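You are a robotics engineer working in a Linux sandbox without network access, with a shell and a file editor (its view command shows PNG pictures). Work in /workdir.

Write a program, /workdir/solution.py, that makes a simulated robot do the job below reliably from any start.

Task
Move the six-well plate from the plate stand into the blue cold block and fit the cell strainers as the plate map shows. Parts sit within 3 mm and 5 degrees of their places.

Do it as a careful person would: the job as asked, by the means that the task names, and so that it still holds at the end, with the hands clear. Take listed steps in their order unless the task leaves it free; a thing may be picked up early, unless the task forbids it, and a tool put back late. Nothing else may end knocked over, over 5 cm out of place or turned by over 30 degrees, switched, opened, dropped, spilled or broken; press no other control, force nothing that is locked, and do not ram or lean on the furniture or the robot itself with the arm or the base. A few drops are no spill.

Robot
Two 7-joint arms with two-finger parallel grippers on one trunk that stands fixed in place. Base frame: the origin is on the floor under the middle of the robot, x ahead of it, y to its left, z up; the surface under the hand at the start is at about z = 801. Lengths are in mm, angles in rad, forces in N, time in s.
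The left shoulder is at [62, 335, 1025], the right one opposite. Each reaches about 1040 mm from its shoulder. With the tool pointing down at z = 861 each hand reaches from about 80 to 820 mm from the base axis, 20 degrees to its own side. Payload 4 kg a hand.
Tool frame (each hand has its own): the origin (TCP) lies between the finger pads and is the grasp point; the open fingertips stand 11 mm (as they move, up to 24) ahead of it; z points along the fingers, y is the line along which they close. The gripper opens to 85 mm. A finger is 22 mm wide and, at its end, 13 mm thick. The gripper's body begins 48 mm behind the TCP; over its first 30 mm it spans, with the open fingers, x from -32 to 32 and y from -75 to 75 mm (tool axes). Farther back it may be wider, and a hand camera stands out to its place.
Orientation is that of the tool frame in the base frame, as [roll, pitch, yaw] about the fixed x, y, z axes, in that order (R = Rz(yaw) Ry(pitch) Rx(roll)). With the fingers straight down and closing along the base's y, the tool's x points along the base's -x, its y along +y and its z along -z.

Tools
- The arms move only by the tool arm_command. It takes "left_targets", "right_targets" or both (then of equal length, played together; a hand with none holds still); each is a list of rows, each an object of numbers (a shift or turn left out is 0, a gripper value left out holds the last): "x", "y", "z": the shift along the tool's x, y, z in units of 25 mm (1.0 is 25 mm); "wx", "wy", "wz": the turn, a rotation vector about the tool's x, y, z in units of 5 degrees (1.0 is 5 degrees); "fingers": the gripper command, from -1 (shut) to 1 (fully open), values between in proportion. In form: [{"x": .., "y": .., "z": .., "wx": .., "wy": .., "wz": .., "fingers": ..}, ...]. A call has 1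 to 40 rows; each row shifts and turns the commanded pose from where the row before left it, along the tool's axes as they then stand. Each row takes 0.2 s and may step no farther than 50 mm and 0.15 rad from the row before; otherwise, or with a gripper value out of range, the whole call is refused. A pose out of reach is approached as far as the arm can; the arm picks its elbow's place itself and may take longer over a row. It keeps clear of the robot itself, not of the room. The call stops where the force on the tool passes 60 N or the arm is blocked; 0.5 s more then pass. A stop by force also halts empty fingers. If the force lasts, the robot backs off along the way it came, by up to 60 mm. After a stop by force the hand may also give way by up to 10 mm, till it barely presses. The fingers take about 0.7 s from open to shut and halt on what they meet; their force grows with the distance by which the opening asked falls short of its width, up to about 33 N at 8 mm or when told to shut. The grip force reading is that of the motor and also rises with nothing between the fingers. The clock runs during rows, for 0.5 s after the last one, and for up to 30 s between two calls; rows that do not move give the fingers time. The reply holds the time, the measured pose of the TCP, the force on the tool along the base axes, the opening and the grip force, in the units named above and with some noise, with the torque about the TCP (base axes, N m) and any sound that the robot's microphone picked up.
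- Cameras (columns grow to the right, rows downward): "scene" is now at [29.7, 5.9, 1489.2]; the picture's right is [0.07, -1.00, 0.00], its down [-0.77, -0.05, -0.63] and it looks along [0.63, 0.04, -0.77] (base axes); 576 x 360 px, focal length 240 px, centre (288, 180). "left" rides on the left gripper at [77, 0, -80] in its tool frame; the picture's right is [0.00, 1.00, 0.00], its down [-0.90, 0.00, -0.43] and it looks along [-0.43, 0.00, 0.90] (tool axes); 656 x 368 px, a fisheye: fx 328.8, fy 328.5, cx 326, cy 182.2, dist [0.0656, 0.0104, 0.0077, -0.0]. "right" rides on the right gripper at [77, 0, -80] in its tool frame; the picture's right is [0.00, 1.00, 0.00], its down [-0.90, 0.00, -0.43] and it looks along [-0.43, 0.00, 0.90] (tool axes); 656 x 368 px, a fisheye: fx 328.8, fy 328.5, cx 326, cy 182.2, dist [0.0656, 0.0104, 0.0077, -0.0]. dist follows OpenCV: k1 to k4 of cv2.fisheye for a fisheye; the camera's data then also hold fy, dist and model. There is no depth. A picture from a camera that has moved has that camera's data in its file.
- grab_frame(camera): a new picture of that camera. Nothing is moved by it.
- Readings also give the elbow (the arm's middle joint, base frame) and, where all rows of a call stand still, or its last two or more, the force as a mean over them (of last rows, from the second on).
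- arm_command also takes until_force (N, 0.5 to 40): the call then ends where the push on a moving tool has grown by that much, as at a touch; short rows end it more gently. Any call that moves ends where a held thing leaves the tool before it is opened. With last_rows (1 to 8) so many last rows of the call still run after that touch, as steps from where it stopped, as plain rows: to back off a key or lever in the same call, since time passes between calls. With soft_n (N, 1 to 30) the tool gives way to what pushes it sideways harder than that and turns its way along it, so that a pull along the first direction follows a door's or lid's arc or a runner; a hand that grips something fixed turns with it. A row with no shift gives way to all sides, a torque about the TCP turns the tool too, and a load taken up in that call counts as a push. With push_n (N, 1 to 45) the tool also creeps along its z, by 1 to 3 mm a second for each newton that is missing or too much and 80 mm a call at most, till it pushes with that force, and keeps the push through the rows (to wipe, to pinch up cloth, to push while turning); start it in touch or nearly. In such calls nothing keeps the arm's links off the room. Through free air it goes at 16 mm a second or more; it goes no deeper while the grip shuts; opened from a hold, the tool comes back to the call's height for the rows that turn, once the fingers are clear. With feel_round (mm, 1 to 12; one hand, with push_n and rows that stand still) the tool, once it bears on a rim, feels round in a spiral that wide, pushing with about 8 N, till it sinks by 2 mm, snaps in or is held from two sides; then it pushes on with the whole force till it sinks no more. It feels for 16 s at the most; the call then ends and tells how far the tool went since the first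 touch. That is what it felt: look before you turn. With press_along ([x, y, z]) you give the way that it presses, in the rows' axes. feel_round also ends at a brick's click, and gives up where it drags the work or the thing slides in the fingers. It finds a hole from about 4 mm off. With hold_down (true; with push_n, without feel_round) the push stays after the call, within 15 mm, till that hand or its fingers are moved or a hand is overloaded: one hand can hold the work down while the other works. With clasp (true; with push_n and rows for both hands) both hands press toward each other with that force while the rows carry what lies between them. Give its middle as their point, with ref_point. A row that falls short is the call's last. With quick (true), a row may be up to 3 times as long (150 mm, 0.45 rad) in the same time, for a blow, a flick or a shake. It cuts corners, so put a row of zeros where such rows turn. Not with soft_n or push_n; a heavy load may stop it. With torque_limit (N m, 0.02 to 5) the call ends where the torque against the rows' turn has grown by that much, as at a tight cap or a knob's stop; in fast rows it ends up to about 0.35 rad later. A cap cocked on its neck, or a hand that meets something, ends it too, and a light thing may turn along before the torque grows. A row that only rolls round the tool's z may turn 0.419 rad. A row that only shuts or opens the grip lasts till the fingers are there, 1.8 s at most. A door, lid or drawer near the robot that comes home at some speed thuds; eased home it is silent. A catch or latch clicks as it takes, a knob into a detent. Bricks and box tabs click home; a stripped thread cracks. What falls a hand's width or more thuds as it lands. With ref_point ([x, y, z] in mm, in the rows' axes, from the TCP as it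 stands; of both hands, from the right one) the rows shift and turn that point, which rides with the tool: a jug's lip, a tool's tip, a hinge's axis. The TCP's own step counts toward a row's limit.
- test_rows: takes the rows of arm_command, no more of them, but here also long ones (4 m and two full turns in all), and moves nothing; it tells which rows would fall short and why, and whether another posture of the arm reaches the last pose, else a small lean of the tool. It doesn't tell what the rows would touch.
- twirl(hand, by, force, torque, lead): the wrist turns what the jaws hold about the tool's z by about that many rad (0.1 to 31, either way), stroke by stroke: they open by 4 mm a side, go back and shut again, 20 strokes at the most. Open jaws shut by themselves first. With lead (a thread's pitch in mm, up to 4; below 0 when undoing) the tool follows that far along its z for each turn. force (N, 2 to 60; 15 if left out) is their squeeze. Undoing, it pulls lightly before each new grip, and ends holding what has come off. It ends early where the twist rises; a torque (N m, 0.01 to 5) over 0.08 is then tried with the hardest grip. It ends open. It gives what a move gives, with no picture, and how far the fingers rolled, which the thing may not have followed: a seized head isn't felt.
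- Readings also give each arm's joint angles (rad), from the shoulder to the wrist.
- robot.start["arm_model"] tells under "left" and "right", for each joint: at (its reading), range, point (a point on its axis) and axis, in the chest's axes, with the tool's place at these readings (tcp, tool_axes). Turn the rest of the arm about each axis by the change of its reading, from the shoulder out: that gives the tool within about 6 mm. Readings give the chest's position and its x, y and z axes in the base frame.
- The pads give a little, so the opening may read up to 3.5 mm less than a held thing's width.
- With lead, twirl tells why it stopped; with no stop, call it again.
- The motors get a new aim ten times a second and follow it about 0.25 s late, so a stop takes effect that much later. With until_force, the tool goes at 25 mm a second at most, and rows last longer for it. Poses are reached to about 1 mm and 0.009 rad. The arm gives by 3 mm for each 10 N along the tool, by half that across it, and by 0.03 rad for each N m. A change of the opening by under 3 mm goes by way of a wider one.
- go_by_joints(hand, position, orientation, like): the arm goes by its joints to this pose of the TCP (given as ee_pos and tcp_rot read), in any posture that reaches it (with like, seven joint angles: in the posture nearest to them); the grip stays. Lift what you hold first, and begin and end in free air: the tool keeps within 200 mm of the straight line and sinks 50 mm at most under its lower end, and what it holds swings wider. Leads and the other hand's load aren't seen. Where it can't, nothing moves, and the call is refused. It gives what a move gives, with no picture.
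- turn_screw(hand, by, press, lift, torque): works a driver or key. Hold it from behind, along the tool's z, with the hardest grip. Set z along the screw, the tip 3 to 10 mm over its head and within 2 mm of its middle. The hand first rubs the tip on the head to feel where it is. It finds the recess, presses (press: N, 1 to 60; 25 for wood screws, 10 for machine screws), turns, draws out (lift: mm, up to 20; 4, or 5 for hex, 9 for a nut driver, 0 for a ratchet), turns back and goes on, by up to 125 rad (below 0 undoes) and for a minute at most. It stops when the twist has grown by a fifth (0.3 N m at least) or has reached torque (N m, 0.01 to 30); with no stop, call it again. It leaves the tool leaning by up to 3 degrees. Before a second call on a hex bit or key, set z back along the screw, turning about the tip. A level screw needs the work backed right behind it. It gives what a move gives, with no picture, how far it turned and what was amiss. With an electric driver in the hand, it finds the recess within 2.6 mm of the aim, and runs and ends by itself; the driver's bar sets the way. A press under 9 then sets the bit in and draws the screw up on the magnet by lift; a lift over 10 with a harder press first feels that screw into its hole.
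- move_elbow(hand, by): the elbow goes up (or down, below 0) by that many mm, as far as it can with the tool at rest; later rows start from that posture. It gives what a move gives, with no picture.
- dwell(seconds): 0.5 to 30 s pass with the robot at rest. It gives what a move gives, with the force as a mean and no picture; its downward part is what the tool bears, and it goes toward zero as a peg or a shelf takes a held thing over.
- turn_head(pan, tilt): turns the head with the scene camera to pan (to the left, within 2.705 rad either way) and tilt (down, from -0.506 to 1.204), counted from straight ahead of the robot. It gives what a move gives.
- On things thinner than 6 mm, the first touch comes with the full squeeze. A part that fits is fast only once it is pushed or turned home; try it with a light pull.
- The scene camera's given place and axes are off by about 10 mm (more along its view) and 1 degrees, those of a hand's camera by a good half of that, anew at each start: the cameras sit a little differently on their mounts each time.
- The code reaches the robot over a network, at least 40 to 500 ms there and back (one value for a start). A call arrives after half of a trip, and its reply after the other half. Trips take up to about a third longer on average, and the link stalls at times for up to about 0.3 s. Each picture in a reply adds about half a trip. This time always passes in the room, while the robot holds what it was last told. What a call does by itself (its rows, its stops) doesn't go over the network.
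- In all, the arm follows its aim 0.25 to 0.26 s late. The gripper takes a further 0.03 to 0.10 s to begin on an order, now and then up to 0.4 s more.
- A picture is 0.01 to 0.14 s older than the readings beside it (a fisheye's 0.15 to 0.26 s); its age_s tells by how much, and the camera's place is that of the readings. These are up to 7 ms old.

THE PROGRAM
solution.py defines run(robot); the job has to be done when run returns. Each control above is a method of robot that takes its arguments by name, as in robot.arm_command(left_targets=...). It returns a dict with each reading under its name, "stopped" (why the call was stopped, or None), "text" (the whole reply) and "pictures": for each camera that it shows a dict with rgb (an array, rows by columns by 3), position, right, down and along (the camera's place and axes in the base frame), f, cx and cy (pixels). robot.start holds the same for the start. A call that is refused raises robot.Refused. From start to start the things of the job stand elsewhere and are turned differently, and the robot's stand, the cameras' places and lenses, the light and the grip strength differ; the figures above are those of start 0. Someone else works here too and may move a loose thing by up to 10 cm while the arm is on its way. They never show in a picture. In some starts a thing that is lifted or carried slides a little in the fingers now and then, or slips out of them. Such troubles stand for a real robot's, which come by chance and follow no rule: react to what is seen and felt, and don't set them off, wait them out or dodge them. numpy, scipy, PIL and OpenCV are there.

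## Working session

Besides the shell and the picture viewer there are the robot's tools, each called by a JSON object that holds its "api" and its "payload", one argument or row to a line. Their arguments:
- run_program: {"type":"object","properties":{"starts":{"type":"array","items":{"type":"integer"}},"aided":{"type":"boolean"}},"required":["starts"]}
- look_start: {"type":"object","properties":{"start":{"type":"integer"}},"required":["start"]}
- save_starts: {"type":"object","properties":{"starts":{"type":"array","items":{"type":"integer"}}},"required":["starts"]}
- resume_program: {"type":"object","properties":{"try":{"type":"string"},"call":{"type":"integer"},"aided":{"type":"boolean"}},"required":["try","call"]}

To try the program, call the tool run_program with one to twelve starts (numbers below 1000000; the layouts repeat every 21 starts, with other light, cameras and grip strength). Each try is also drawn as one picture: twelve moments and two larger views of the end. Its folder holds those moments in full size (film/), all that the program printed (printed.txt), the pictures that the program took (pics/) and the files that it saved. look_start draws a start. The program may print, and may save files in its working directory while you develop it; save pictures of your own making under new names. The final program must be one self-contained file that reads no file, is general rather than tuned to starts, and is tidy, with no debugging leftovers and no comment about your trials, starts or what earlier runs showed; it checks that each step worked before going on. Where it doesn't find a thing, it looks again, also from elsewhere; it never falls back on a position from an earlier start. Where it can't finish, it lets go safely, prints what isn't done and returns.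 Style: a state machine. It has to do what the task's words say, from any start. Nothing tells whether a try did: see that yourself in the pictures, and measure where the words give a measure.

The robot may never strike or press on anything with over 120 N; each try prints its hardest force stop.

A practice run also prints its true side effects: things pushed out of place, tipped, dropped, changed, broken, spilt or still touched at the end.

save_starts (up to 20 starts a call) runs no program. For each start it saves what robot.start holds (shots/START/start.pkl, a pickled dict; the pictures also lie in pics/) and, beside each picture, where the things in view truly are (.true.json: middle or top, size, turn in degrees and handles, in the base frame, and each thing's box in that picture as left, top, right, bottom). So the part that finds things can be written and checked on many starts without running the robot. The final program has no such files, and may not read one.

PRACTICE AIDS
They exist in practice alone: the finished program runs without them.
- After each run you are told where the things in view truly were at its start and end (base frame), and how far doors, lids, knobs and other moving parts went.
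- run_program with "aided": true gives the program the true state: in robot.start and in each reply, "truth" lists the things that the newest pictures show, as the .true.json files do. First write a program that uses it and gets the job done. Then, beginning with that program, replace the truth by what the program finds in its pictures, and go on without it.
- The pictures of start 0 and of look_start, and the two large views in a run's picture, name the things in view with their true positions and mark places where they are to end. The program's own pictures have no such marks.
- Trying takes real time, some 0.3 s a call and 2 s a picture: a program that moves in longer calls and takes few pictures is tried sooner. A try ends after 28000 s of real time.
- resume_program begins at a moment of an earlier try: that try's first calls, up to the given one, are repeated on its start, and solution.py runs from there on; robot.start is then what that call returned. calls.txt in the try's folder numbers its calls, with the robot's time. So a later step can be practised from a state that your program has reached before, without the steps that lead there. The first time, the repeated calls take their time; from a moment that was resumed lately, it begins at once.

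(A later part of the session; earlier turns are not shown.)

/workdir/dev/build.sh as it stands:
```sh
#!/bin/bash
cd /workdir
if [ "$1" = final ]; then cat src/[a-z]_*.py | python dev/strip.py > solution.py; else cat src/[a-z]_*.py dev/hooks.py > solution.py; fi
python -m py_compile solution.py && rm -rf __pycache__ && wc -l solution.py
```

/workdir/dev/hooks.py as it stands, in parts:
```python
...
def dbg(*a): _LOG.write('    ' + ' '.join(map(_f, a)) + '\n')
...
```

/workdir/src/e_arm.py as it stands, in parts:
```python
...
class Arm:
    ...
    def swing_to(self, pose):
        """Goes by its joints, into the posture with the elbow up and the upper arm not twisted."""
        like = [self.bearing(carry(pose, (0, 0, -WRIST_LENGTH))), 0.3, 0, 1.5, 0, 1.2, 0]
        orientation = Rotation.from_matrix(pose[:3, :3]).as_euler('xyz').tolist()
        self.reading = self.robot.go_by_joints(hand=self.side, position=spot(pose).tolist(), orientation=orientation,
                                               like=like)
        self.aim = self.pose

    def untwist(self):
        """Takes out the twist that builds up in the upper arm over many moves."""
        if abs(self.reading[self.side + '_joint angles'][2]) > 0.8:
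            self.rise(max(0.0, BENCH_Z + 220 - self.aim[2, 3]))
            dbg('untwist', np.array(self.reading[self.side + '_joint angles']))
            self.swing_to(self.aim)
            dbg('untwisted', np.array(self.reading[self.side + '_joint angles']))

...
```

```bash
cd /workdir && cat src/f_job.py
```

```text
# ----------------------------------------------------------------------------------------------------- the grips


LEANS = (-0.62, 0.98)
STANDING = 0.4


def plate_grip(plate, lean):
    """The tool's pose with its fingertips deep in the two outer wells of the near row."""
    depth = 15.0 - 11 * math.sin(lean)
    return plate @ tool_pose((7.5 * math.tan(lean) - WELL_PITCH / 2, 0, -depth), 0, lean) @ shift(z=-fingertip(55))


def tipping(pose, yaw):
    """How far a strainer is tipped toward yaw, and how far its axis points to the side of that."""
    ahead, aside, up = carry(turn(z=-yaw), pose[:3, 2])
    return math.atan2(ahead, up), abs(aside)


def facing(pose, yaw):
    """A strainer's pose, turned about its own axis to face yaw."""
    return level(spot(pose), yaw) @ turn(y=tipping(pose, yaw)[0])


def strainer_grip(pose, yaw, lean):
    """The tool's pose with its fingertips on the collar of a standing strainer, or on the middle of a fallen one."""
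    if tilt_of(pose) < STANDING:
        return facing(pose, yaw) @ tool_pose((4, 0, 11 * math.sin(lean) - 9), 0, lean) @ shift(z=-fingertip(30))
    return tool_pose(middle_of(pose), yaw, lean) @ shift(z=3 - fingertip(30))


def resting_tip(lean, tip):
    """The least tipping at which a strainer, tipped by tip in fingers of this lean, can be set down."""
    rests = (0, math.pi / 2, -math.pi / 2, math.pi)
    return next(rest for rest in rests if LEANS[0] <= wrap(lean + tip - rest) <= LEANS[1])


def strainer_obstacle(pose):
    return Obstacle(frame(middle_of(pose) + STRAINER_HEIGHT / 2 * UP), 0, 0,
                    STRAINER_RADIUS + 6 * math.sin(tilt_of(pose)))

# ------------------------------------------------------------------------------------------------------- the job


MOST_VISITS = 9
# In this order each well leaves the fingers room beside it.
FITTING_ORDER = [(-1, 1), (-1, -1), (-1, 0), (1, 0), (1, 1), (1, -1)]
STAND_BY = {'left': tool_pose((420, 300, 1150), 0, 0.3), 'right': tool_pose((420, -450, 1100), -0.3, 0.2)}
WAY_ASIDE = {'left': [tool_pose((380, 200, 1130), 0, 0.2), tool_pose((300, 450, 1150), 0.3, 0.2)],
             'right': [STAND_BY['right']]}


class Job:
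    """The state machine: each state is a method that does one step, checks it and returns the next state."""

    def __init__(self, robot):
        self.robot = robot
        self.left, self.right = Arm(robot, 'left'), Arm(robot, 'right')
        self.arm = self.left
        self.block = self.bench = self.map = self.plate = None
        self.plate_seated = False
        self.loose, self.vacated, self.fitted = [], [], {}
        self.well = self.colour = None
        self.visit = self.setbacks_in_hand = 0

    def run(self):
        state, visits = self.get_ready, Counter()
        while state is not None:
            visits[state, self.well] += 1
            self.visit = visits[state, self.well]
            if self.visit > MOST_VISITS:
                state = self.give_up
            print(state.__name__.replace('_', ' '))
            try:
                state = state()
            except (Setback, self.robot.Refused) as setback:
                print(setback)
                state = self.recover

    def use(self, arm):
        """Only one arm is over the bench at a time."""
        if arm is not self.arm:
            self.arm.rise(max(0.0, BENCH_Z + 130 - self.arm.aim[2, 3]))
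            self.arm.go(*WAY_ASIDE[self.arm.side])
            self.arm = arm
        return arm

    # Getting ready

    def get_ready(self):
        for arm in (self.right, self.left):
            arm.swing_to(STAND_BY[arm.side])
            first = self.robot.start['pictures'][arm.side] if self.visit == 1 else arm.picture()
            mount = find_mount([first, arm.picture()])
            dbg('mount', mount.support, m6(mount.pose))
            if mount.support < 0.7:
                raise Setback(f'the {arm.side} camera does not show its fingers clearly')
            arm.mount = mount.pose
        return self.find_block

    def scene_views(self):
        for pan in (0.0, -0.5, 0.5):
            self.robot.turn_head(pan=pan, tilt=0.9)
            picture = self.robot.grab_frame(camera='scene')['pictures']['scene']
            axes = np.column_stack([picture['right'], picture['down'], picture['along']])
            yield View(picture, frame(picture['position'], axes))

    def look_down(self, point, distance, yaw):
        return self.arm.look_at(point, distance, yaw if self.arm.hold is None else None)

    def block_guesses(self):
        if self.block is not None:
            yield self.block
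            yield block_in(self.look_down(spot(self.block), 340, yaw_of(self.block)), spot(self.block), 200)
        for view in self.scene_views():
            yield block_in(view, (480, 0), 400)

    def locate_block(self):
        """Finds the block with the working arm's camera and returns a view from right above it."""
        for guess in self.block_guesses():
            for _ in range(3):
                if guess is None:
                    break
                view = self.look_down(spot(guess), 200, yaw_of(guess))
                aimed, guess = guess, block_in(view, spot(guess), 130)
                if guess is not None and apart(guess, aimed) < 30:
                    block = fit_block(view, guess)
                    dbg('block', block)
                    if block.support > 0.6:
                        self.block = level(spot(block.pose), wrap(yaw_of(block.pose), math.pi))
                        return view
                    break
        raise Setback('the cold block is not to be seen')

    def find_block(self):
        self.locate_block()
        self.bench = self.block
        return self.read_map

    def read_map(self):
        yaw = yaw_of(self.bench)
        for x, y in ((20, 130), (20, -130), (120, 200), (-40, 260), (120, 0)):
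            first = map_in(self.look_down(carry(self.bench, (x, y, 0)), 320, yaw), yaw)
            second = first and map_in(self.look_down(spot(first.pose), 240, yaw), yaw)
            if second and second.colours == first.colours:
                self.map = second
                print(', '.join(f'{well_name(well)} {colour}' for well, colour in self.map.colours.items()))
                return self.find_plate
        raise Setback('the plate map is not to be read')

    # The plate

    def look_at_plate(self, point, distance, yaw):
        """From above, but aslant at what lies far off, so that the hand stays clear of the stand and the machine."""
        far = carry(inverse(self.bench), point)[0] > 230
        return self.left.look_at(point, distance, yaw, distance / 450 + 0.32 if far else 0.4)

    def stand_views(self):
        top = BENCH_Z + STAND_HEIGHT + PLATE_HEIGHT
        self.left.travel(tool_pose((420, 280, top + 110), 0.2, 0.9), OPEN)
        for yaw in (0.2, -0.3, 0.7):
            self.left.go(tool_pose((470, 300, top + 130), yaw, 1.15))
            view = self.left.look()
            for z in (0, -15, 15):
                yield view, carry(level((470, 300, top + z), yaw), (280, 0, 0)), 260

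    def bench_views(self):
        """First below where the plate was last known, then all along its way."""
        places = [carry(self.bench, (x, y, 0)) for x, y in ((200, 120), (0, 0), (380, 150), (20, 220), (150, -120))]
        if self.plate is not None:
            places.insert(0, spot(self.plate))
        for x, y, _ in places:
            view = self.look_at_plate(np.array([x, y, BENCH_Z + 30]), 330, yaw_of(self.bench))
            for z in (0, 20, 40):
                yield view, np.array([x, y, BENCH_Z + PLATE_HEIGHT + z]), 170

    def find_plate(self):
        self.use(self.left)
        searches = [self.stand_views(), self.bench_views()]
        if self.plate is not None and carry(inverse(self.bench), spot(self.plate))[0] < 430:
            searches.reverse()
        for view, middle, half in itertools.chain(*searches):
            plate = plate_in(view, middle, half, yaw_of(self.bench))
            if plate.support > 0.5:
                self.plate = plate.pose
                return self.take_plate
        raise Setback('the plate is not to be seen')

    def reachable_plate_grip(self):
        for lean in np.arange(0.1, 0.8, 0.02):
            if self.left.reaches(shift(z=23) @ plate_grip(self.plate, lean)):
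                return plate_grip(self.plate, lean)
        raise Setback('the plate is out of reach')

    def take_plate(self):
        arm, yaw = self.left, yaw_of(self.plate)
        views = [self.look_at_plate(spot(self.plate), 330, yaw)]
        plate = plate_in(views[0], spot(self.plate), 130, yaw)
        if plate.support < 0.5:
            return self.find_plate
        self.plate = plate.pose
        views.append(self.look_at_plate(spot(self.plate), 240, yaw))
        for close in (False, True):
            plate = fit_plate(views, self.plate, (3, 3, 5, 0.04, 0.04, 0.04), (6, 4, 3, 2, 1.5))
            latest = fit_plate(views[-1:], plate.pose, np.full(6, FIXED), (2,))
            dbg('plate', plate, latest.support)
            if latest.support < 0.4:
                arm.rise(40)
                return self.take_plate
            self.plate = plate.pose
            grip = self.reachable_plate_grip()
            arm.go(shift(z=22) @ grip, width=66)
            if not close:
                views.append(arm.look())
        if not arm.lower(grip, 6):
            raise Setback('the fingers did not get into the wells')
        self.grasp(self.plate, 47, 57)
        return self.carry_plate

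    def grasp(self, thing, narrowest, widest):
        arm, opening = self.arm, self.arm.width
        hold = inverse(arm.pose) @ thing
        arm.grip(0)
        dbg('width', arm.width)
        if not narrowest < arm.width < widest:
            arm.release(opening)
            raise Setback('the fingers missed')
        arm.hold, self.setbacks_in_hand = hold, 0

    def check_plate_hold(self, view):
        """Measures how the plate sits in the fingers now."""
        arm = self.left
        expected, spread = arm.pose @ arm.hold, (2, 1, 2, 0.03, 0.06, 0.02)
        plate = fit_plate([view], expected, spread, (8, 4, 2, 1.5))
        if plate.support < 0.6:
            plate = best_of(fit_plate([view], expected @ shift(z=z) @ turn(y=tilt), spread, (8, 4, 2, 1.5))
                            for z in (0, -5) for tilt in span(0.14, 0.07))
        dbg('plate in hand', plate.support, e6(plate.pose, expected), arm.width)
        if arm.width < 40 or plate.support < 0.45:
            raise Setback('the plate is not in the fingers as it should be')
        arm.hold = inverse(arm.pose) @ plate.pose

    def seat_pose(self, above):
        return self.block @ shift(z=PLATE_HEIGHT + above) @ inverse(self.left.hold)

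    def carry_plate(self):
        """Lifts the plate off, and draws it back from the stand before it goes down to the block."""
        arm = self.left
        arm.rise(20, step=8)
        self.check_plate_hold(arm.look())
        ahead, _, above = carry(inverse(self.bench), spot(arm.pose @ arm.hold))
        back = frame(self.bench[:3, 0] * -np.clip(ahead - 230, 0, 130) + UP * max(0.0, PLATE_HEIGHT + 70 - above))
        arm.go(back @ arm.aim, self.seat_pose(70))
        return self.seat_plate

    def seat_plate(self):
        arm = self.left
        self.check_plate_hold(self.locate_block())
        arm.go(self.seat_pose(50), self.seat_pose(18))
        view = arm.look()
        self.check_plate_hold(view)
        block = fit_block(view, self.block)
        dbg('block', block, e6(block.pose, self.block))
        if block.support < 0.4 or apart(block.pose, self.block) > 3.5:
            raise Setback('the cold block is no longer where it was')
        arm.go(self.seat_pose(11))
        if not arm.lower(self.seat_pose(0), 5, beyond=3):
            raise Setback('the plate did not go down between the guides')
        arm.release(66)
        arm.rise(45)
        return self.check_plate

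    def seated_plate(self, view):
        """Tells whether the plate sits in the block, and if so notes its pose."""
        seat = self.block @ shift(z=PLATE_HEIGHT)
        plate = fit_plate([view], seat, (2, 2, 2, 0.02, 0.02, 0.02), (6, 3, 2, 1.5))
        off = inverse(seat) @ plate.pose
        dbg('seated plate', plate.support, e6(plate.pose, seat))
        self.plate_seated = plate.support > 0.45 and np.linalg.norm(spot(off)) < 2.7 and tilt_of(off) < 0.035
        self.plate = level(spot(plate.pose), yaw_of(plate.pose)) if self.plate_seated else seat
        return self.plate_seated

    def check_plate(self):
        return self.inspect_wells if self.seated_plate(self.locate_block()) else self.find_plate

    # The strainers

    def well_pose(self, well):
        return self.plate @ frame(well_offset(well) + STRAINER_PROUD * UP)

    def on_block(self, pose):
        return (np.abs(carry(inverse(self.block), middle_of(pose))[:2]) < BLOCK_HALF).all()

    def sits_in(self, well, strainer):
        off = inverse(self.well_pose(well)) @ strainer.pose
        return (strainer.colour == self.map.colours[well] and apart(off, frame()) < 3 and abs(off[2, 3]) < 6
                and tilt_of(off) < math.radians(5))

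    def inspect_wells(self):
        """Checks every well against the map and picks the next one to fill; strainers astray on the plate go first."""
        self.use(self.right).untwist()
        view = self.locate_block()
        if not self.seated_plate(view):
            if self.fitted:
                raise Setback('the plate does not sit in the block')
            return self.find_plate
        found = {well: strainer_in_well(view, self.well_pose(well)) for well in WELLS}
        self.fitted = {well: strainer for well, strainer in found.items() if strainer and self.sits_in(well, strainer)}
        unfilled = [well for well in FITTING_ORDER if well not in self.fitted]
        if not unfilled:
            return self.finish
        astray = [found[well] for well in unfilled if found[well]]
        if not astray and self.well in unfilled:
            astray = self.fallen_on_plate(view, unfilled)
        self.loose = astray + [strainer for strainer in self.loose if not self.on_block(strainer.pose)]
        suited = [well for well in unfilled if astray and self.map.colours[well] == astray[0].colour]
        self.well = (suited + unfilled)[0]
        self.colour = astray[0].colour if astray else self.map.colours[self.well]
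        return self.take_strainer if self.wanted() else self.find_strainers

    def fallen_on_plate(self, view, wells):
        view = view.without(*(body_of(strainer.pose) for strainer in self.fitted.values()))
        middles = [middle_of(self.well_pose(well)) + z * UP for well in wells for z in (8, 18)]
        found = strainer_near(view, self.colour, middles, 18)
        return [Strainer(self.colour, found.pose)] if found.support > 0.62 else []

    def wanted(self):
        return [strainer for strainer in self.loose if strainer.colour == self.colour]

    def note_strainers(self, view):
        """Replaces what is known of the loose strainers in this view by what it shows."""
        block = grid((-54, 54), (-76, 76), (-BLOCK_HEIGHT, 0))
        load = grid((-40, 40), (-60, 60), (PLATE_HEIGHT + STRAINER_PROUD,))
        view = view.without(carry(self.block, np.vstack([block, load])))
        seen = []
        for blob in blobs(view, BENCH_Z + 16):
            if 18 < blob.diameter < 60 and (blob.solidity < 0.9 or math.dist(blob.middle, spot(self.map.pose)) > 60):
                found = strainer_near(view, blob.colour, [blob.middle], 12)
                if found.support > 0.5 and all(apart(found.pose, other.pose) > 20 for other in seen):
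                    seen.append(Strainer(blob.colour, found.pose))
        hidden = [strainer for strainer in self.loose if not view.shows(view.project(body_of(strainer.pose))).all()
                  and all(apart(strainer.pose, other.pose) > 20 for other in seen)]
        self.loose = seen + hidden

    def find_strainers(self):
        places = [(40, -170), (40, 40), (40, -360), (150, -170), (-70, -170), (150, 80), (-70, 80), (150, -380)]
        for x, y in np.roll(places, 1 - self.visit, axis=0):
            self.note_strainers(self.look_down(carry(self.bench, (x, y, 0)), 330, yaw_of(self.bench)))
            if self.wanted():
                return self.take_strainer
        raise Setback(f'no loose {self.colour} strainer is to be seen')

    def obstacles(self, besides=None):
        strainers = [strainer.pose for strainer in self.loose + list(self.fitted.values())]
        return [*(strainer_obstacle(pose) for pose in strainers if besides is None or apart(pose, besides) > 10),
                Obstacle(self.block @ shift(z=8), *BLOCK_HALF, 0), Obstacle(self.plate, *PLATE_HALF, 0),
                Obstacle(self.map.pose @ shift(7, 0, 16), 48, 72, 0)]

    def choose_grip(self, pose):
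        """The heading, lean and opening that leave the fingers room round a strainer, and let them right it."""
        arm, obstacles, options = self.right, self.obstacles(pose), []
        bearing, fallen = arm.bearing(spot(pose)), tilt_of(pose) > STANDING
        along = wrap(math.atan2(pose[1, 2], pose[0, 2]) - bearing, math.pi)
        for swing in (along, *span(math.pi / 2, math.pi / 12)):
            tip, aside = tipping(pose, bearing + swing)
            leans = [lean for lean in (np.linspace(-0.61, 0.97, 10) if fallen else np.arange(0, 0.6, 0.03))
                     if arm.reaches(shift(z=55) @ strainer_grip(pose, bearing + swing, lean)) and aside < 0.15]
            for lean, width in itertools.product(leans if fallen else leans[:1], (48, 38)):
                room = clearance(strainer_grip(pose, bearing + swing, lean), width, obstacles)
                merit = min(room, 7) - abs(swing) - 6 * abs(lean) + width / 8 - 20 * abs(resting_tip(lean, tip))
                if room > 0.5:
                    options.append((merit, bearing + swing, lean, width))
        if not options:
            raise Setback('there is no room to take the strainer')
        dbg('grip', np.array(max(options)))
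        return max(options)[1:]

    def take_strainer(self):
        arm = self.right
        target = min(self.wanted(), key=lambda strainer: apart(strainer.pose, self.block)).pose
        side = (0, 0.4, -0.4)[(self.visit - 1) % 3]
        above = arm.look_at(middle_of(target), 200, arm.bearing(spot(target)) + side, 0.5)
        self.note_strainers(above)
        near = [strainer.pose for strainer in self.wanted() if apart(strainer.pose, target) < 30]
        if not near:
            return self.take_strainer if self.wanted() else self.find_strainers
        target = near[0]
        yaw, lean, width = self.choose_grip(target)
        hover = strainer_grip(target, yaw, lean)
        arm.go(shift(z=55) @ hover, shift(z=22) @ hover, width=width)
        tipped = FIXED if tilt_of(target) < 0.01 else 0.05
        found = fit_strainer([above, arm.look()], self.colour, [target], square(3), (3, 3, 3, tipped, tipped, FIXED))
        dbg('strainer', found, e6(found.pose, target))
        if found.support < 0.58:
            arm.rise(40)
            return self.inspect_wells if self.on_block(target) else self.take_strainer
        grip = strainer_grip(found.pose, yaw, lean)
        if not arm.lower(grip, 4):
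            raise Setback('the fingers met something above the strainer')
        self.loose = [strainer for strainer in self.loose if apart(strainer.pose, target) > 10]
        self.grasp(facing(found.pose, yaw), 26, 35)
        arm.hold[1, 3] = 0
        if not self.on_block(target):
            self.vacated.append(middle_of(found.pose))
        fits_next = tilt_of(target) < STANDING and self.colour == self.map.colours[self.well]
        return self.seat_strainer if fits_next else self.put_down

    def check_strainer_hold(self, view):
        """Measures how the strainer sits in the fingers now; returns the view without it and the fitted ones."""
        arm = self.right
        expected, spread = arm.pose @ arm.hold, (3, 1, 3, 0.02, 0.1, FIXED)
        between_pads = arm.pose[:3, [0, 2, 1]].T
        found = fit_strainer([view], self.colour, [expected], square(2) @ between_pads, spread)
        if found.support < 0.68:
            guesses = [expected @ turn(y=tilt) for tilt in span(0.6, 0.1)]
            found = best_of([found, fit_strainer([view], self.colour, guesses, square(12) @ between_pads, spread)])
        dbg('strainer in hand', found.support, e6(found.pose, expected), arm.width)
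        if arm.width < 20 or found.support < 0.5:
            raise Setback('the strainer is not in the fingers as it should be')
        arm.hold = inverse(arm.pose) @ found.pose
        return view.without(body_of(found.pose), *(body_of(self.well_pose(well)) for well in self.fitted))

    def fitting_pose(self, yaw, above):
        return level(spot(self.well_pose(self.well)) + above * UP, yaw) @ inverse(self.right.hold)

    def choose_fitting_yaw(self):
        neighbours = [Obstacle(self.well_pose(well), 0, 0, STRAINER_RADIUS + 1) for well in self.fitted]

        def merit(swing):
            tool = self.fitting_pose(yaw_of(self.plate) + swing, 0)
            return min(clearance(tool, 37, neighbours), 5) - abs(swing) / 2 - 100 * (not self.right.reaches(tool))

        return yaw_of(self.plate) + max(span(math.pi / 2, math.pi / 24), key=merit)

    def seat_strainer(self):
        arm = self.right
        yaw = self.choose_fitting_yaw()
        hover = self.fitting_pose(yaw, 40)
        arm.travel(hover, floor=hover[2, 3])
        for above in (24, 17.5):
            view = self.check_strainer_hold(arm.look())
            plate = fit_plate([view], self.plate, (2, 2, 0.7, 0.003, 0.003, 0.015), (6, 3, 2, 1.5))
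            dbg('plate', plate.support, e6(plate.pose, self.plate))
            if plate.support < 0.45:
                return self.follow_block
            self.plate = level(spot(plate.pose), yaw_of(plate.pose))
            arm.go(self.fitting_pose(yaw, above))
        if not arm.lower(self.fitting_pose(yaw, 0), 3, beyond=3):
            raise Setback('the strainer did not go into its well')
        arm.release(37)
        arm.rise(45)
        return self.inspect_wells

    def follow_block(self):
        self.right.rise(30)
        if not self.seated_plate(self.check_strainer_hold(self.locate_block())):
            raise Setback('the plate does not sit in the block')
        return self.seat_strainer

    # Setbacks and the end

    def recover(self):
        """Gets clear, and goes on from what the hand still holds."""
        arm = self.arm
        arm.rest()
        if arm.hold is not None and arm.width < 20:
            if arm is self.left:
                self.plate = arm.pose @ arm.hold
            arm.hold = None
        arm.rise(30)
        arm.untwist()
        if arm.hold is not None:
            self.setbacks_in_hand += 1
            if self.setbacks_in_hand > 3:
                return self.put_down
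            return self.carry_plate if arm is self.left else self.seat_strainer
        if self.map is None:
            return self.get_ready
        return self.find_plate if arm is self.left else self.inspect_wells

    def free_place(self):
        """The tool's pose to set the held strainer down, as near to upright as it goes, where one has stood before."""
        arm, obstacles = self.right, self.obstacles()
        tip = tipping(tool_pose((0, 0, 0), 0, 0) @ arm.hold, 0)[0]
        rest = turn(y=resting_tip(0, tip)) @ shift(z=STRAINER_HEIGHT / 2)

        def merit(option):
            middle, swing = option
            tool = level(middle, arm.bearing(middle) + swing) @ rest @ inverse(arm.hold)
            return min(clearance(tool, 48, obstacles, floor=0), 25) - 3 * abs(swing) - 100 * (not arm.reaches(tool))

        middle, swing = max(itertools.product(self.vacated, span(math.pi / 2, math.pi / 6)), key=merit)
        return level(middle, arm.bearing(middle) + swing) @ rest @ inverse(arm.hold)

    def put_down(self):
        """Sets what the hand holds down by feel: the plate on the block, a strainer on the bench."""
        arm = self.arm
        place = self.seat_pose(0) if arm is self.left else self.free_place()
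        arm.travel(shift(z=25) @ place, floor=BENCH_Z + 110)
        arm.lower(place, 3, beyond=6)
        if arm is self.right:
            self.loose.append(Strainer(self.colour, arm.pose @ arm.hold))
        arm.release(arm.width + 14)
        arm.rise(60)
        return self.check_plate if arm is self.left else self.inspect_wells

    def finish(self):
        self.right.rise(80)
        print('The plate sits in the cold block, with its strainers as the map shows.')

    def give_up(self):
        try:
            if self.arm.hold is not None:
                self.put_down()
        except (Setback, self.robot.Refused) as setback:
            print(setback)
            self.arm.let_go()
        undone = [] if self.plate_seated else ['the plate is not known to sit in the cold block']
        undone += [f'well {well_name(well)} lacks its strainer' for well in WELLS if well not in self.fitted]
        print('Not done: ' + '; '.join(undone) + '.')


def run(robot):
    Job(robot).run()
```

```bash
cd /workdir && python - <<'E'
import re
s=open('src/e_arm.py').read()
s=s.replace("""            self.swing_to(self.aim)
            dbg('untwisted'""","""            self.reading = self.robot.move_elbow(hand=self.side, by=200)
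            self.aim = self.pose
            dbg('untwisted'""")
s=s.replace("dbg('untwist', np.array(self.reading[self.side + '_joint angles']))","dbg('untwist', np.array(self.reading[self.side + '_joint angles']), self.reading[self.side + '_elbow'])")
s=s.replace("dbg('untwisted', np.array(self.reading[self.side + '_joint angles']))","dbg('untwisted', np.array(self.reading[self.side + '_joint angles']), self.reading[self.side + '_elbow'], self.reading['text'][:300])")
open('src/e_arm.py','w').write(s)
E
dev/build.sh
```

```text
1297 solution.py
```

{"api": "run_program", "payload": {
  "starts": [49,28,32],
  "aided": true
}}

```text
start 49: the program ran to its end; ended at 393 s after 210 calls; force stops 0; side effects: none; picture: runs/014_start49/film.png
truly, at the start (base frame, mm): six-well plate with thermometer strip middle [793.0, 260.0, 1059.0], turned -90.0 degrees; cell strainer middle [447.0, -97.0, 814.0], turned -54.0 degrees; cell strainer middle [265.0, -74.0, 818.0], turned 83.0 degrees; cell strainer middle [371.0, -141.0, 818.0], turned 26.0 degrees; cell strainer middle [290.0, -236.0, 814.0], turned -62.0 degrees; cell strainer middle [377.0, -284.0, 814.0], turned -62.0 degrees; cell strainer middle [428.0, -21.0, 814.0], turned -25.0 degrees; print head lever middle [700.0, -108.0, 994.0], turned to -0.0 degrees (shut 0.0, open 85.0); strainer tray middle [329.0, -110.0, 804.0], turned -90.0 degrees
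truly, at the end (base frame, mm): six-well plate with thermometer strip middle [311.0, 59.0, 825.0], turned -90.0 degrees; cell strainer middle [331.0, 98.0, 833.0], turned -40.0 degrees; cell strainer middle [291.0, 21.0, 833.0], turned 30.0 degrees; cell strainer middle [292.0, 58.0, 833.0], turned -99.0 degrees; cell strainer middle [331.0, 59.0, 833.0], turned -76.0 degrees; cell strainer middle [330.0, 19.0, 833.0], turned -131.0 degrees; cell strainer middle [291.0, 98.0, 833.0], turned -66.0 degrees; cold block middle [310.0, 60.0, 811.0], turned -90.0 degrees; strainer tray middle [329.0, -110.0, 804.0], turned -90.0 degrees; plate map middle [303.0, 282.0, 816.0], turned -91.0 degrees; emergency stop button middle [525.0, 481.0, 897.0], slid to 0.0 (shut 0.0, open 6.0)
truly, parts that move: print head lever turns from 0 (shut) to 85 (open) degrees: -0 at the start, -0 to -0 on the way, -0 at the end; labeller power switch turns from 0 (shut) to 60 (open) degrees: 60 at the start, 60 to 60 on the way, 60 at the end; reset button slides from 0 (shut) to 4 (open) mm: -0 at the start, -0 to -0 on the way, -0 at the end; feed button slides from 0 (shut) to 4 (open) mm: -0 at the start, -0 to -0 on the way, -0 at the end; apply button slides from 0 (shut) to 4 (open) mm: -0 at the start, -0 to -0 on the way, -0 at the end; printer cover turns from 0 (shut) to 165 (open) degrees: -0 at the start, -0 to -0 on the way, -0 at the end; ribbon supply knob turns from 0 (shut) to 360 (open) degrees: 0 at the start, 0 to 0 on the way, 0 at the end; emergency stop button slides from 0 (shut) to 6 (open) mm: 0 at the start, 0 to 0 on the way, 0 at the end

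start 28: the program ran to its end; ended at 281 s after 198 calls; force stops 0; side effects: none; picture: runs/014_start28/film.png
truly, at the start (base frame, mm): six-well plate with thermometer strip middle [793.0, 260.0, 1059.0], turned -90.0 degrees; cell strainer middle [447.0, -97.0, 814.0], turned -54.0 degrees; cell strainer middle [265.0, -74.0, 818.0], turned 83.0 degrees; cell strainer middle [371.0, -141.0, 818.0], turned 26.0 degrees; cell strainer middle [290.0, -236.0, 814.0], turned -62.0 degrees; cell strainer middle [377.0, -284.0, 814.0], turned -62.0 degrees; cell strainer middle [428.0, -21.0, 814.0], turned -25.0 degrees; print head lever middle [700.0, -108.0, 994.0], turned to -0.0 degrees (shut 0.0, open 85.0); cold block middle [310.0, 60.0, 811.0], turned -90.0 degrees; strainer tray middle [329.0, -110.0, 804.0], turned -90.0 degrees; plate map middle [303.0, 282.0, 816.0], turned -91.0 degrees
truly, at the end (base frame, mm): six-well plate with thermometer strip middle [311.0, 59.0, 825.0], turned -90.0 degrees; cell strainer middle [331.0, 99.0, 833.0], turned -40.0 degrees; cell strainer middle [292.0, 20.0, 833.0], turned 72.0 degrees; cell strainer middle [292.0, 59.0, 833.0], turned -81.0 degrees; cell strainer middle [331.0, 59.0, 833.0], turned -85.0 degrees; cell strainer middle [331.0, 20.0, 833.0], turned -117.0 degrees; cell strainer middle [292.0, 99.0, 833.0], turned -66.0 degrees; cold block middle [310.0, 60.0, 811.0], turned -90.0 degrees; strainer tray middle [329.0, -110.0, 804.0], turned -90.0 degrees; plate map middle [303.0, 282.0, 816.0], turned -91.0 degrees; emergency stop button middle [525.0, 481.0, 897.0], slid to 0.0 (shut 0.0, open 6.0)
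truly, parts that move: print head lever turns from 0 (shut) to 85 (open) degrees: -0 at the start, -0 to -0 on the way, -0 at the end; labeller power switch turns from 0 (shut) to 60 (open) degrees: 60 at the start, 60 to 60 on the way, 60 at the end; reset button slides from 0 (shut) to 4 (open) mm: -0 at the start, -0 to -0 on the way, -0 at the end; feed button slides from 0 (shut) to 4 (open) mm: -0 at the start, -0 to -0 on the way, -0 at the end; apply button slides from 0 (shut) to 4 (open) mm: -0 at the start, -0 to -0 on the way, -0 at the end; printer cover turns from 0 (shut) to 165 (open) degrees: -0 at the start, -0 to -0 on the way, -0 at the end; ribbon supply knob turns from 0 (shut) to 360 (open) degrees: 0 at the start, 0 to 0 on the way, 0 at the end; emergency stop button slides from 0 (shut) to 6 (open) mm: 0 at the start, 0 to 0 on the way, 0 at the end

start 32: the program ran to its end; ended at 392 s after 247 calls; force stops 0; side effects: none; picture: runs/014_start32/film.png
truly, at the start (base frame, mm): six-well plate with thermometer strip middle [793.0, 260.0, 1059.0], turned -90.0 degrees; cell strainer middle [275.0, -101.0, 818.0], turned 2.0 degrees; cell strainer middle [419.0, 24.0, 814.0], turned 26.0 degrees; cell strainer middle [372.0, -72.0, 818.0], turned 100.0 degrees; cell strainer middle [434.0, 127.0, 814.0], turned 35.0 degrees; cell strainer middle [439.0, -71.0, 814.0], turned -161.0 degrees; cell strainer middle [424.0, -234.0, 814.0], turned -90.0 degrees; print head lever middle [700.0, -108.0, 994.0], turned to -0.0 degrees (shut 0.0, open 85.0); strainer tray middle [329.0, -110.0, 804.0], turned -90.0 degrees; ribbon take-up knob middle [773.0, -138.0, 1053.0], turned to 0.0 degrees (shut 0.0, open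 360.0)
truly, at the end (base frame, mm): six-well plate with thermometer strip middle [310.0, 60.0, 825.0], turned -90.0 degrees; cell strainer middle [329.0, 100.0, 833.0], turned 0.0 degrees; cell strainer middle [291.0, 20.0, 833.0], turned -15.0 degrees; cell strainer middle [330.0, 61.0, 833.0], turned 85.0 degrees; cell strainer middle [291.0, 59.0, 833.0], turned -83.0 degrees; cell strainer middle [291.0, 99.0, 833.0], turned 166.0 degrees; cell strainer middle [443.0, -69.0, 818.0], turned -73.0 degrees; strainer tray middle [334.0, -110.0, 804.0], turned -92.0 degrees; print head lever middle [700.0, -108.0, 994.0], turned to -0.0 degrees (shut 0.0, open 85.0); cold block middle [310.0, 60.0, 811.0], turned -90.0 degrees; emergency stop button middle [525.0, 481.0, 897.0], slid to 0.0 (shut 0.0, open 6.0); ribbon take-up knob middle [773.0, -138.0, 1053.0], turned to 0.0 degrees (shut 0.0, open 360.0); apply button middle [528.0, -339.0, 834.0], slid to -0.0 (shut 0.0, open 4.0); print head middle [776.0, -117.0, 961.0], slid to -0.0 (shut 0.0, open 10.0); printer cover middle [723.0, -287.0, 1012.0], turned to -0.0 degrees (shut 0.0, open 165.0); ribbon supply knob middle [775.0, -231.0, 1054.0], turned to 0.0 degrees (shut 0.0, open 360.0)
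truly, parts that move: print head lever turns from 0 (shut) to 85 (open) degrees: -0 at the start, -0 to -0 on the way, -0 at the end; ribbon take-up knob turns from 0 (shut) to 360 (open) degrees: 0 at the start, 0 to 0 on the way, 0 at the end; labeller power switch turns from 0 (shut) to 60 (open) degrees: 60 at the start, 60 to 60 on the way, 60 at the end; reset button slides from 0 (shut) to 4 (open) mm: -0 at the start, -0 to -0 on the way, -0 at the end; feed button slides from 0 (shut) to 4 (open) mm: -0 at the start, -0 to -0 on the way, -0 at the end; apply button slides from 0 (shut) to 4 (open) mm: -0 at the start, -0 to -0 on the way, -0 at the end; printer cover turns from 0 (shut) to 165 (open) degrees: -0 at the start, -0 to -0 on the way, -0 at the end; ribbon supply knob turns from 0 (shut) to 360 (open) degrees: 0 at the start, 0 to 0 on the way, 0 at the end
```

```bash
cd /workdir && python dev/dig.py '014_*' | cut -c1-700; grep -h -A1 'untwist ' runs/014_*/log.txt | cut -c1-300 | head -20
```

```text
014_start28  P I F T S I T T T S *u * * * I . | mount=0.94 pinhand=0.73 seatedp=0.79 s=0.44 sinhand=0.73 p=0.8 well=0.67 rim=0.42 | wells 6 1.1 0.7
      !! 90 arm_command None ((right hand out of reach, approached as far as the arm can, row 4 (row 4: joint 4 at its end (1 is at the shoulder); short by 3.0 mm and 0.052 rad
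      !! 110 move_elbow None ((right hand out of reach, approached as far as the arm can, row 1))
014_start32  P I F T S * * I T T T S *u I T <195:put down> I u T <214:put down> I <220:the right arm fell short> <220:recover> <223:the right arm fell short> <223:recover> <226:the right arm fell short> <226:recover> <229:the right arm fell short> <229:recover> <232:the right arm fell short> <232:recover> <235:the right arm fell short> <235:recover> <238:the right arm fell short> <238:recover> <241:the right arm fell short> <241:recover> <244:the right arm fell short> <244:recover> <247:the right arm fell short> <247:give up> <247:Not done: well A3 lacks its strainer.> | mount=0.97 pinhand=0.73 seatedp=0.76 s=0.46 sinhand=0.64 p=0.75 well=0.66 rim=0.4 | wells 0 0.0 0.0
      44 plate in hand 0.82 [-0. -0. 0.4 -0. -4.1 -0.1] 51.90
      47 lower left [ -0.66 0.78 -11.18] [ 0.26 -0.38 5.08]
      82 lower right [ -0.64 -0.92 -18.01] [ 0.24 1.12 12.71]
      101 strainer in hand 0.73 [ 0.5 -0. 3.4 -0.5 0.5 0. ] 30.20
      125 lower right [ 0.01 -0.18 -17.7 ] [ 0.69 0.38 11.8 ]
      !! 163 move_elbow None ((right hand out of reach, approached as far as the arm can, row 1))
      195 lower right [ 0.18 1.73 -26.12] [-1.68 3.07 4.52]
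      195 lower right [ 1.68 -3.07 -4.52] [ 1.02 -0.93 4.52]
      !! 202 move_elbow None ((right hand out of reach, approached as far as the arm can, row 1))
      214 lower right [ 1.69 0.12 -26.34] [ 0.51 -1.92 17.64]
      214 lower right [ -0.51 1.92 -17.64] [ 0.71 1.08 17.64]
      !! 220 arm_command None ((right hand out of reach, approached as far as the arm can, row 3 (row 3: joint 6, 7 at its end (1 is at the shoulder); short by 32.0 mm and 0.0 
014_start49  P I F T S * * * * I T T T <175:the right arm fell short> <175:recover> u *u I u . | mount=0.95 pinhand=0.79 seatedp=0.76 s=0.41 sinhand=0.68 p=0.77 well=0.72 rim=0.44 | wells 6 1.1 1.0
      43 lower left [ 0.51 0.56 -9.99] [ 1.39 -0.66 4.49]
      !! 175 arm_command None ((right hand out of reach, approached as far as the arm can, row 1 (row 1: joint 4 at its end (1 is at the shoulder); short by 6.0 mm and 0.017 ra
      !! 179 move_elbow None ((right hand out of reach, approached as far as the arm can, row 1))
      !! 181 move_elbow None ((right hand out of reach, approached as far as the arm can, row 1))
      !! 206 move_elbow None ((right hand out of reach, approached as far as the arm can, row 1))
    untwist [ 0.2   0.65 -1.35  1.56  0.64  1.45 -1.58] (305.60, -291.10, 1365.00)
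    !! 110 move_elbow None ((right hand out of reach, approached as far as the arm can, row 1))
--
    untwist [ 0.36  0.64 -1.1   1.4   0.58  1.44 -1.45] (293.30, -254.40, 1365.90)
    !! 163 move_elbow None ((right hand out of reach, approached as far as the arm can, row 1))
--
    untwist [-0.99  0.72 -1.59  2.26  0.58  0.13  0.29] (197.60, -566.10, 1343.60)
    !! 202 move_elbow None ((right hand out of reach, approached as far as the arm can, row 1))
--
    untwist [-2.36  0.38 -2.3   2.26  0.02  0.71  0.55] (-59.50, -425.50, 1416.80)
    !! 179 move_elbow None ((right hand out of reach, approached as far as the arm can, row 1))
--
    untwist [-2.52  0.33 -2.38  2.26 -0.1   0.72  0.71] (-55.70, -394.60, 1422.40)
    !! 181 move_elbow None ((right hand out of reach, approached as far as the arm can, row 1))
--
    untwist [-1.75 -0.41 -2.35  1.53 -0.29  1.3  -1.35] (74.70, -156.40, 1405.70)
    !! 206 move_elbow None ((right hand out of reach, approached as far as the arm can, row 1))
```

View /workdir/runs/014_start32/film.png

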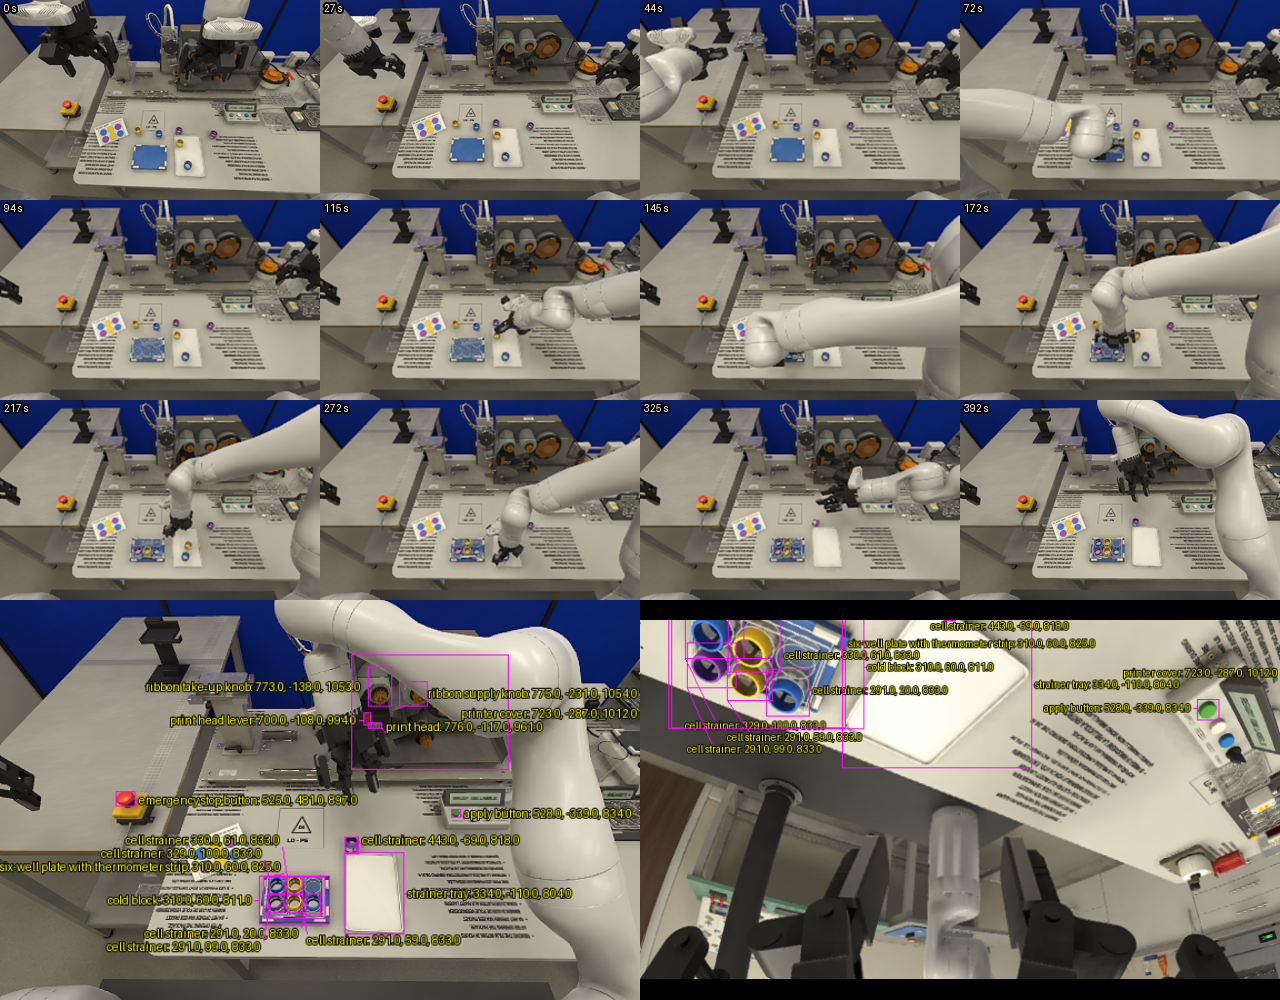

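```bash
cd /workdir && sed -n '/^\[16[0-9]\]/,$p' runs/014_start32/log.txt | cut -c1-330 | head -120
```

```text
[161] inspect wells
    untwist [ 0.36  0.64 -1.1   1.4   0.58  1.44 -1.45] (293.30, -254.40, 1365.90)
    !! 163 move_elbow None ((right hand out of reach, approached as far as the arm can, row 1))
    untwisted [ 0.88  0.42 -0.13  1.42  0.07  1.3  -1.02] (175.00, -201.30, 1411.30) t: 256.9
left_ee_pos: [299.3, 449.6, 1149.4]
left_tcp_rot: [-3.142, -0.196, 0.3]
left_wrist_force: [0.4, -0.6, 1.4]
left_torque: [0.0, 0.02, 0.01]
left_width: 85.2
left_finger_force: 0.0
left_joint angles: [-0.042, -0.281, 0.312, 1.766, 0.077, 1.449, 0.049]
left_elbow: [-55.1, 330.7, 1429.0]
right_e
    pic 166 right t 259.80
    sight block Fit([310.3  60.  815. ] yaw 0.0 tilt 0.0 s=0.48)
    block Fit([310.3  59.9 814.4] yaw 0.1 tilt 0.0 s=1.00)
    seated plate 0.78 [ 0.2 -0.7  0.5  0.  -0.2  0. ]
    well yellow 0.69 0.93 [ 0.   0.3  0.4  0.1 -0.6 -0. ]
    well purple 0.42 0.70 [ 1.2 -0.3  2.4  0.9  0.4  0. ]
    well yellow 0.62 0.92 [ 0.7 -0.6  0.5 -0.1  0.7  0. ]
    well blue 0.65 0.76 [ 0.3 -0.6  1.7 -0.6  0.2 -0. ]
[166] take strainer
    pic 169 right t 265.00
    near blue Fit([ 274.8 -101.2  831.1] yaw -0.0 tilt 0.0 s=0.78) (Fit([ 274.5 -101.7  803.9] yaw -180.0 tilt 180.0 s=0.58))
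    near purple Fit([ 424.2 -233.8  829. ] yaw 0.0 tilt 0.0 s=0.87) (Fit([ 433.1 -247.4  802.8] yaw -180.0 tilt 180.0 s=0.43))
    grip [13.    0.83  0.   48.  ]
    pic 172 right t 269.40
    strainer Fit([ 274.7 -101.5  831.8] yaw -0.0 tilt 0.0 s=0.84) [-0.  -0.2  0.7 -0.   0.  -0. ]
    lower right [  0.51   0.28 -20.71] [0.69 0.72 1.41]
    width 30.10
[174] seat strainer
    pic 177 right t 277.30
    strainer in hand 0.78 [-0.2 -0.   1.3  0.5  1.  -0. ] 30.10
    plate 0.81 [ 0.3  0.4 -0.  -0.  -0.1  0. ]
    pic 180 right t 280.40
    strainer in hand 0.72 [ 0.7 -0.   1.2  0.  -0.1  0. ] 30.10
    plate 0.75 [-0.2 -0.3  0.   0.1 -0.  -0. ]
    lower right [ -2.32   1.02 -16.54] [-1.98  1.58  0.24]
[184] inspect wells
    pic 187 right t 290.00
    sight block Fit([310.3  59.9 815. ] yaw 0.0 tilt 0.0 s=0.48)
    block Fit([310.1  59.8 814.3] yaw 0.2 tilt 0.0 s=1.00)
    seated plate 0.76 [-0.4  0.5  0.4 -0.1 -0.2  0.4]
    well blue 0.61 0.73 [-0.4 -0.1  2.1  0.7  0.  -0. ]
    well yellow 0.68 0.93 [ 0.2  0.1  0.8  0.2 -0.6 -0. ]
    well purple 0.40 0.69 [ 1.3 -0.6  2.6  1.2  0.4 -0. ]
    well yellow 0.63 0.93 [ 0.8 -0.6  0.9 -0.2  0.7  0. ]
    well blue 0.63 0.78 [ 0.3 -0.6  1.6 -1.1  0.2 -0. ]
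[187] take strainer
    pic 190 right t 295.70
    near blue Fit([ 536.1 -443.   830.4] yaw 0.0 tilt 0.0 s=0.10) (Fit([ 538.7 -422.8  800.6] yaw -180.0 tilt 180.0 s=0.11), Fit([ 539.  -446.6  815.9] yaw 45.9 tilt 95.9 s=0.31))
    near purple Fit([ 423.9 -233.5  830.2] yaw 0.0 tilt 0.0 s=0.69) (Fit([ 423.8 -233.5  802.6] yaw -180.0 tilt 180.0 s=0.83))
    grip [-22.08   0.27  -0.61  48.  ]
    pic 193 right t 302.80
    strainer Fit([ 423.8 -233.9  802.4] yaw -180.0 tilt 179.3 s=0.65) [-0.1 -0.3  0.3  0.7 -0.2 -0. ]
    lower right [  1.95  -1.9  -22.48] [ 0.45 -1.7  -0.72]
    width 30.30
[195] put down
    lower right [  0.18   1.73 -26.12] [-1.68  3.07  4.52]
    lower right [ 1.68 -3.07 -4.52] [ 1.02 -0.93  4.52]
[200] inspect wells
    untwist [-0.99  0.72 -1.59  2.26  0.58  0.13  0.29] (197.60, -566.10, 1343.60)
    !! 202 move_elbow None ((right hand out of reach, approached as far as the arm can, row 1))
    untwisted [-0.8   0.3  -1.02  2.27 -1.36  0.53  2.18] (134.00, -418.60, 1427.30) t: 325.3
left_ee_pos: [299.2, 449.5, 1149.4]
left_tcp_rot: [3.141, -0.196, 0.3]
left_wrist_force: [1.2, 0.0, -0.6]
left_torque: [0.02, -0.01, 0.03]
left_width: 85.2
left_finger_force: 0.1
left_joint angles: [-0.042, -0.283, 0.312, 1.766, 0.077, 1.449, 0.049]
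left_elbow: [-56.9, 329.2, 1427.8]
right_
    pic 205 right t 330.60
    sight block Fit([310.1  59.8 815. ] yaw 0.0 tilt 0.0 s=0.46)
    block Fit([310.5  59.7 814.3] yaw 0.1 tilt 0.0 s=1.00)
    seated plate 0.77 [-0.4  0.6  0.3 -0.2 -0.2  0.5]
    well blue 0.61 0.72 [-0.4 -0.   2.2  0.2  0.1  0. ]
    well yellow 0.68 0.89 [ 0.2  0.2  0.9 -0.  -0.6  0. ]
    well purple 0.41 0.66 [ 1.3 -0.3  1.9  1.   0.5 -0. ]
    well yellow 0.63 0.92 [ 0.8 -0.6  0.8 -0.2  0.8 -0. ]
    well blue 0.64 0.75 [ 0.3 -0.6  1.7 -0.7  0.3 -0. ]
    near purple Fit([321.   36.4 854.6] yaw 0.0 tilt 0.0 s=0.00) (Fit([321.   35.4 835.6] yaw 180.0 tilt 180.0 s=0.00), Fit([341.   23.9 840.1] yaw -90.0 tilt 90.0 s=0.00))
[205] take strainer
    pic 208 right t 338.40
    near purple Fit([441.2 -71.5 833.6] yaw -0.0 tilt 0.0 s=0.17) (Fit([440.8 -69.1 800.2] yaw 180.0 tilt 180.0 s=0.23), Fit([436.1 -82.6 812.5] yaw 67.1 tilt 90.4 s=0.76))
    grip [ 2.86  1.12  0.97 48.  ]
    pic 212 right t 345.70
    strainer Fit([435.8 -82.9 812.8] yaw -113.8 tilt 89.8 s=0.62) [-0.3 -0.1  0.4 -0.2 -0.6 -0. ]
    lower right [ -0.52   1.24 -21.98] [-0.28 -0.04  1.38]
    width 32.90
[214] put down
    lower right [  1.69   0.12 -26.34] [ 0.51 -1.92 17.64]
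    lower right [ -0.51   1.92 -17.64] [ 0.71  1.08 17.64]
[219] inspect wells
    !! 220 arm_command None ((right hand out of reach, approached as far as the arm can, row 3 (row 3: joint 6, 7 at its end (1 is at the shoulder); short by 32.0 mm and 0.0 rad)))
[220] the right arm fell short
[220] recover
    !! 222 arm_command None ((right hand out of reach, approached as far as the arm can, row 1 (row 1: joint 6, 7 at its end (1 is at the shoulder); short by 28.0 mm and 0.0 rad)))
    !! 223 arm_command None ((right hand out of reach, approached as far as the arm can, row 1 (row 1: joint 6, 7 at its end (1 is at the shoulder); short by 25.0 mm and 0.017 rad)))
[223] the right arm fell short
[223] recover
    !! 225 arm_command None ((right hand out of reach, approached as far as the arm can, row 1 (row 1: joint 6, 7 at its end (1 is at the shoulder); short by 28.0 mm and 0.0 rad)))
    !! 226 arm_command None ((right hand out of reach, approached as far as the arm can, row 1 (row 1: joint 6, 7 at its end (1 is at the shoulder); short by 23.0 mm and 0.0 rad)))
[226] the right arm fell short
[226] recover
    !! 228 arm_command None ((right hand out of reach, approached as far as the arm can, row 1 (row 1: joint 6, 7 at its end (1 is at the shoulder); short by 27.0 mm and 0.0 rad)))
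    !! 229 arm_command None ((right hand out of reach, approached as far as the arm can, row 1 (row 1: joint 6, 7 at its end (1 is at the shoulder); short by 25.0 mm and 0.0 rad)))
[229] the right arm fell short
[229] recover
    !! 231 arm_command None ((right hand out of reach, approached as far as the arm can, row 1 (row 1: joint 5, 6, 7 at its end (1 is at the shoulder); short by 28.0 mm and 0.0 rad)))
    !! 232 arm_command None ((right hand out of reach, approached as far as the arm can, row 1 (row 1: joint 5, 6, 7 at its end (1 is at the shoulder); short by 23.0 mm and 0.0 rad)))
[232] the right arm fell short
[232] recover
    !! 234 arm_command None ((right hand out of reach, approached as far as the arm can, row 1 (row 1: joint 5, 6, 7 at its end (1 is at the shoulder); short by 26.0 mm and 0.0 rad)))
    !! 235 arm_command None ((right hand out of reach, approached as far as the arm can, row 1 (row 1: joint 5, 6, 7 at its end (1 is at the shoulder); short by 24.0 mm and 0.017 rad)))
[235] the right arm fell short
[235] recover
    !! 237 arm_command None ((right hand out of reach, approached as far as the arm can, row 1 (row 1: joint 5, 6, 7 at its end (1 is at the shoulder); short by 28.0 mm and 0.0 rad)))
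    !! 238 arm_command None ((right hand out of reach, approached as far as the arm can, row 1 (row 1: joint 5, 6, 7 at its end (1 is at the shoulder); short by 22.0 mm and 0.017 rad)))
```

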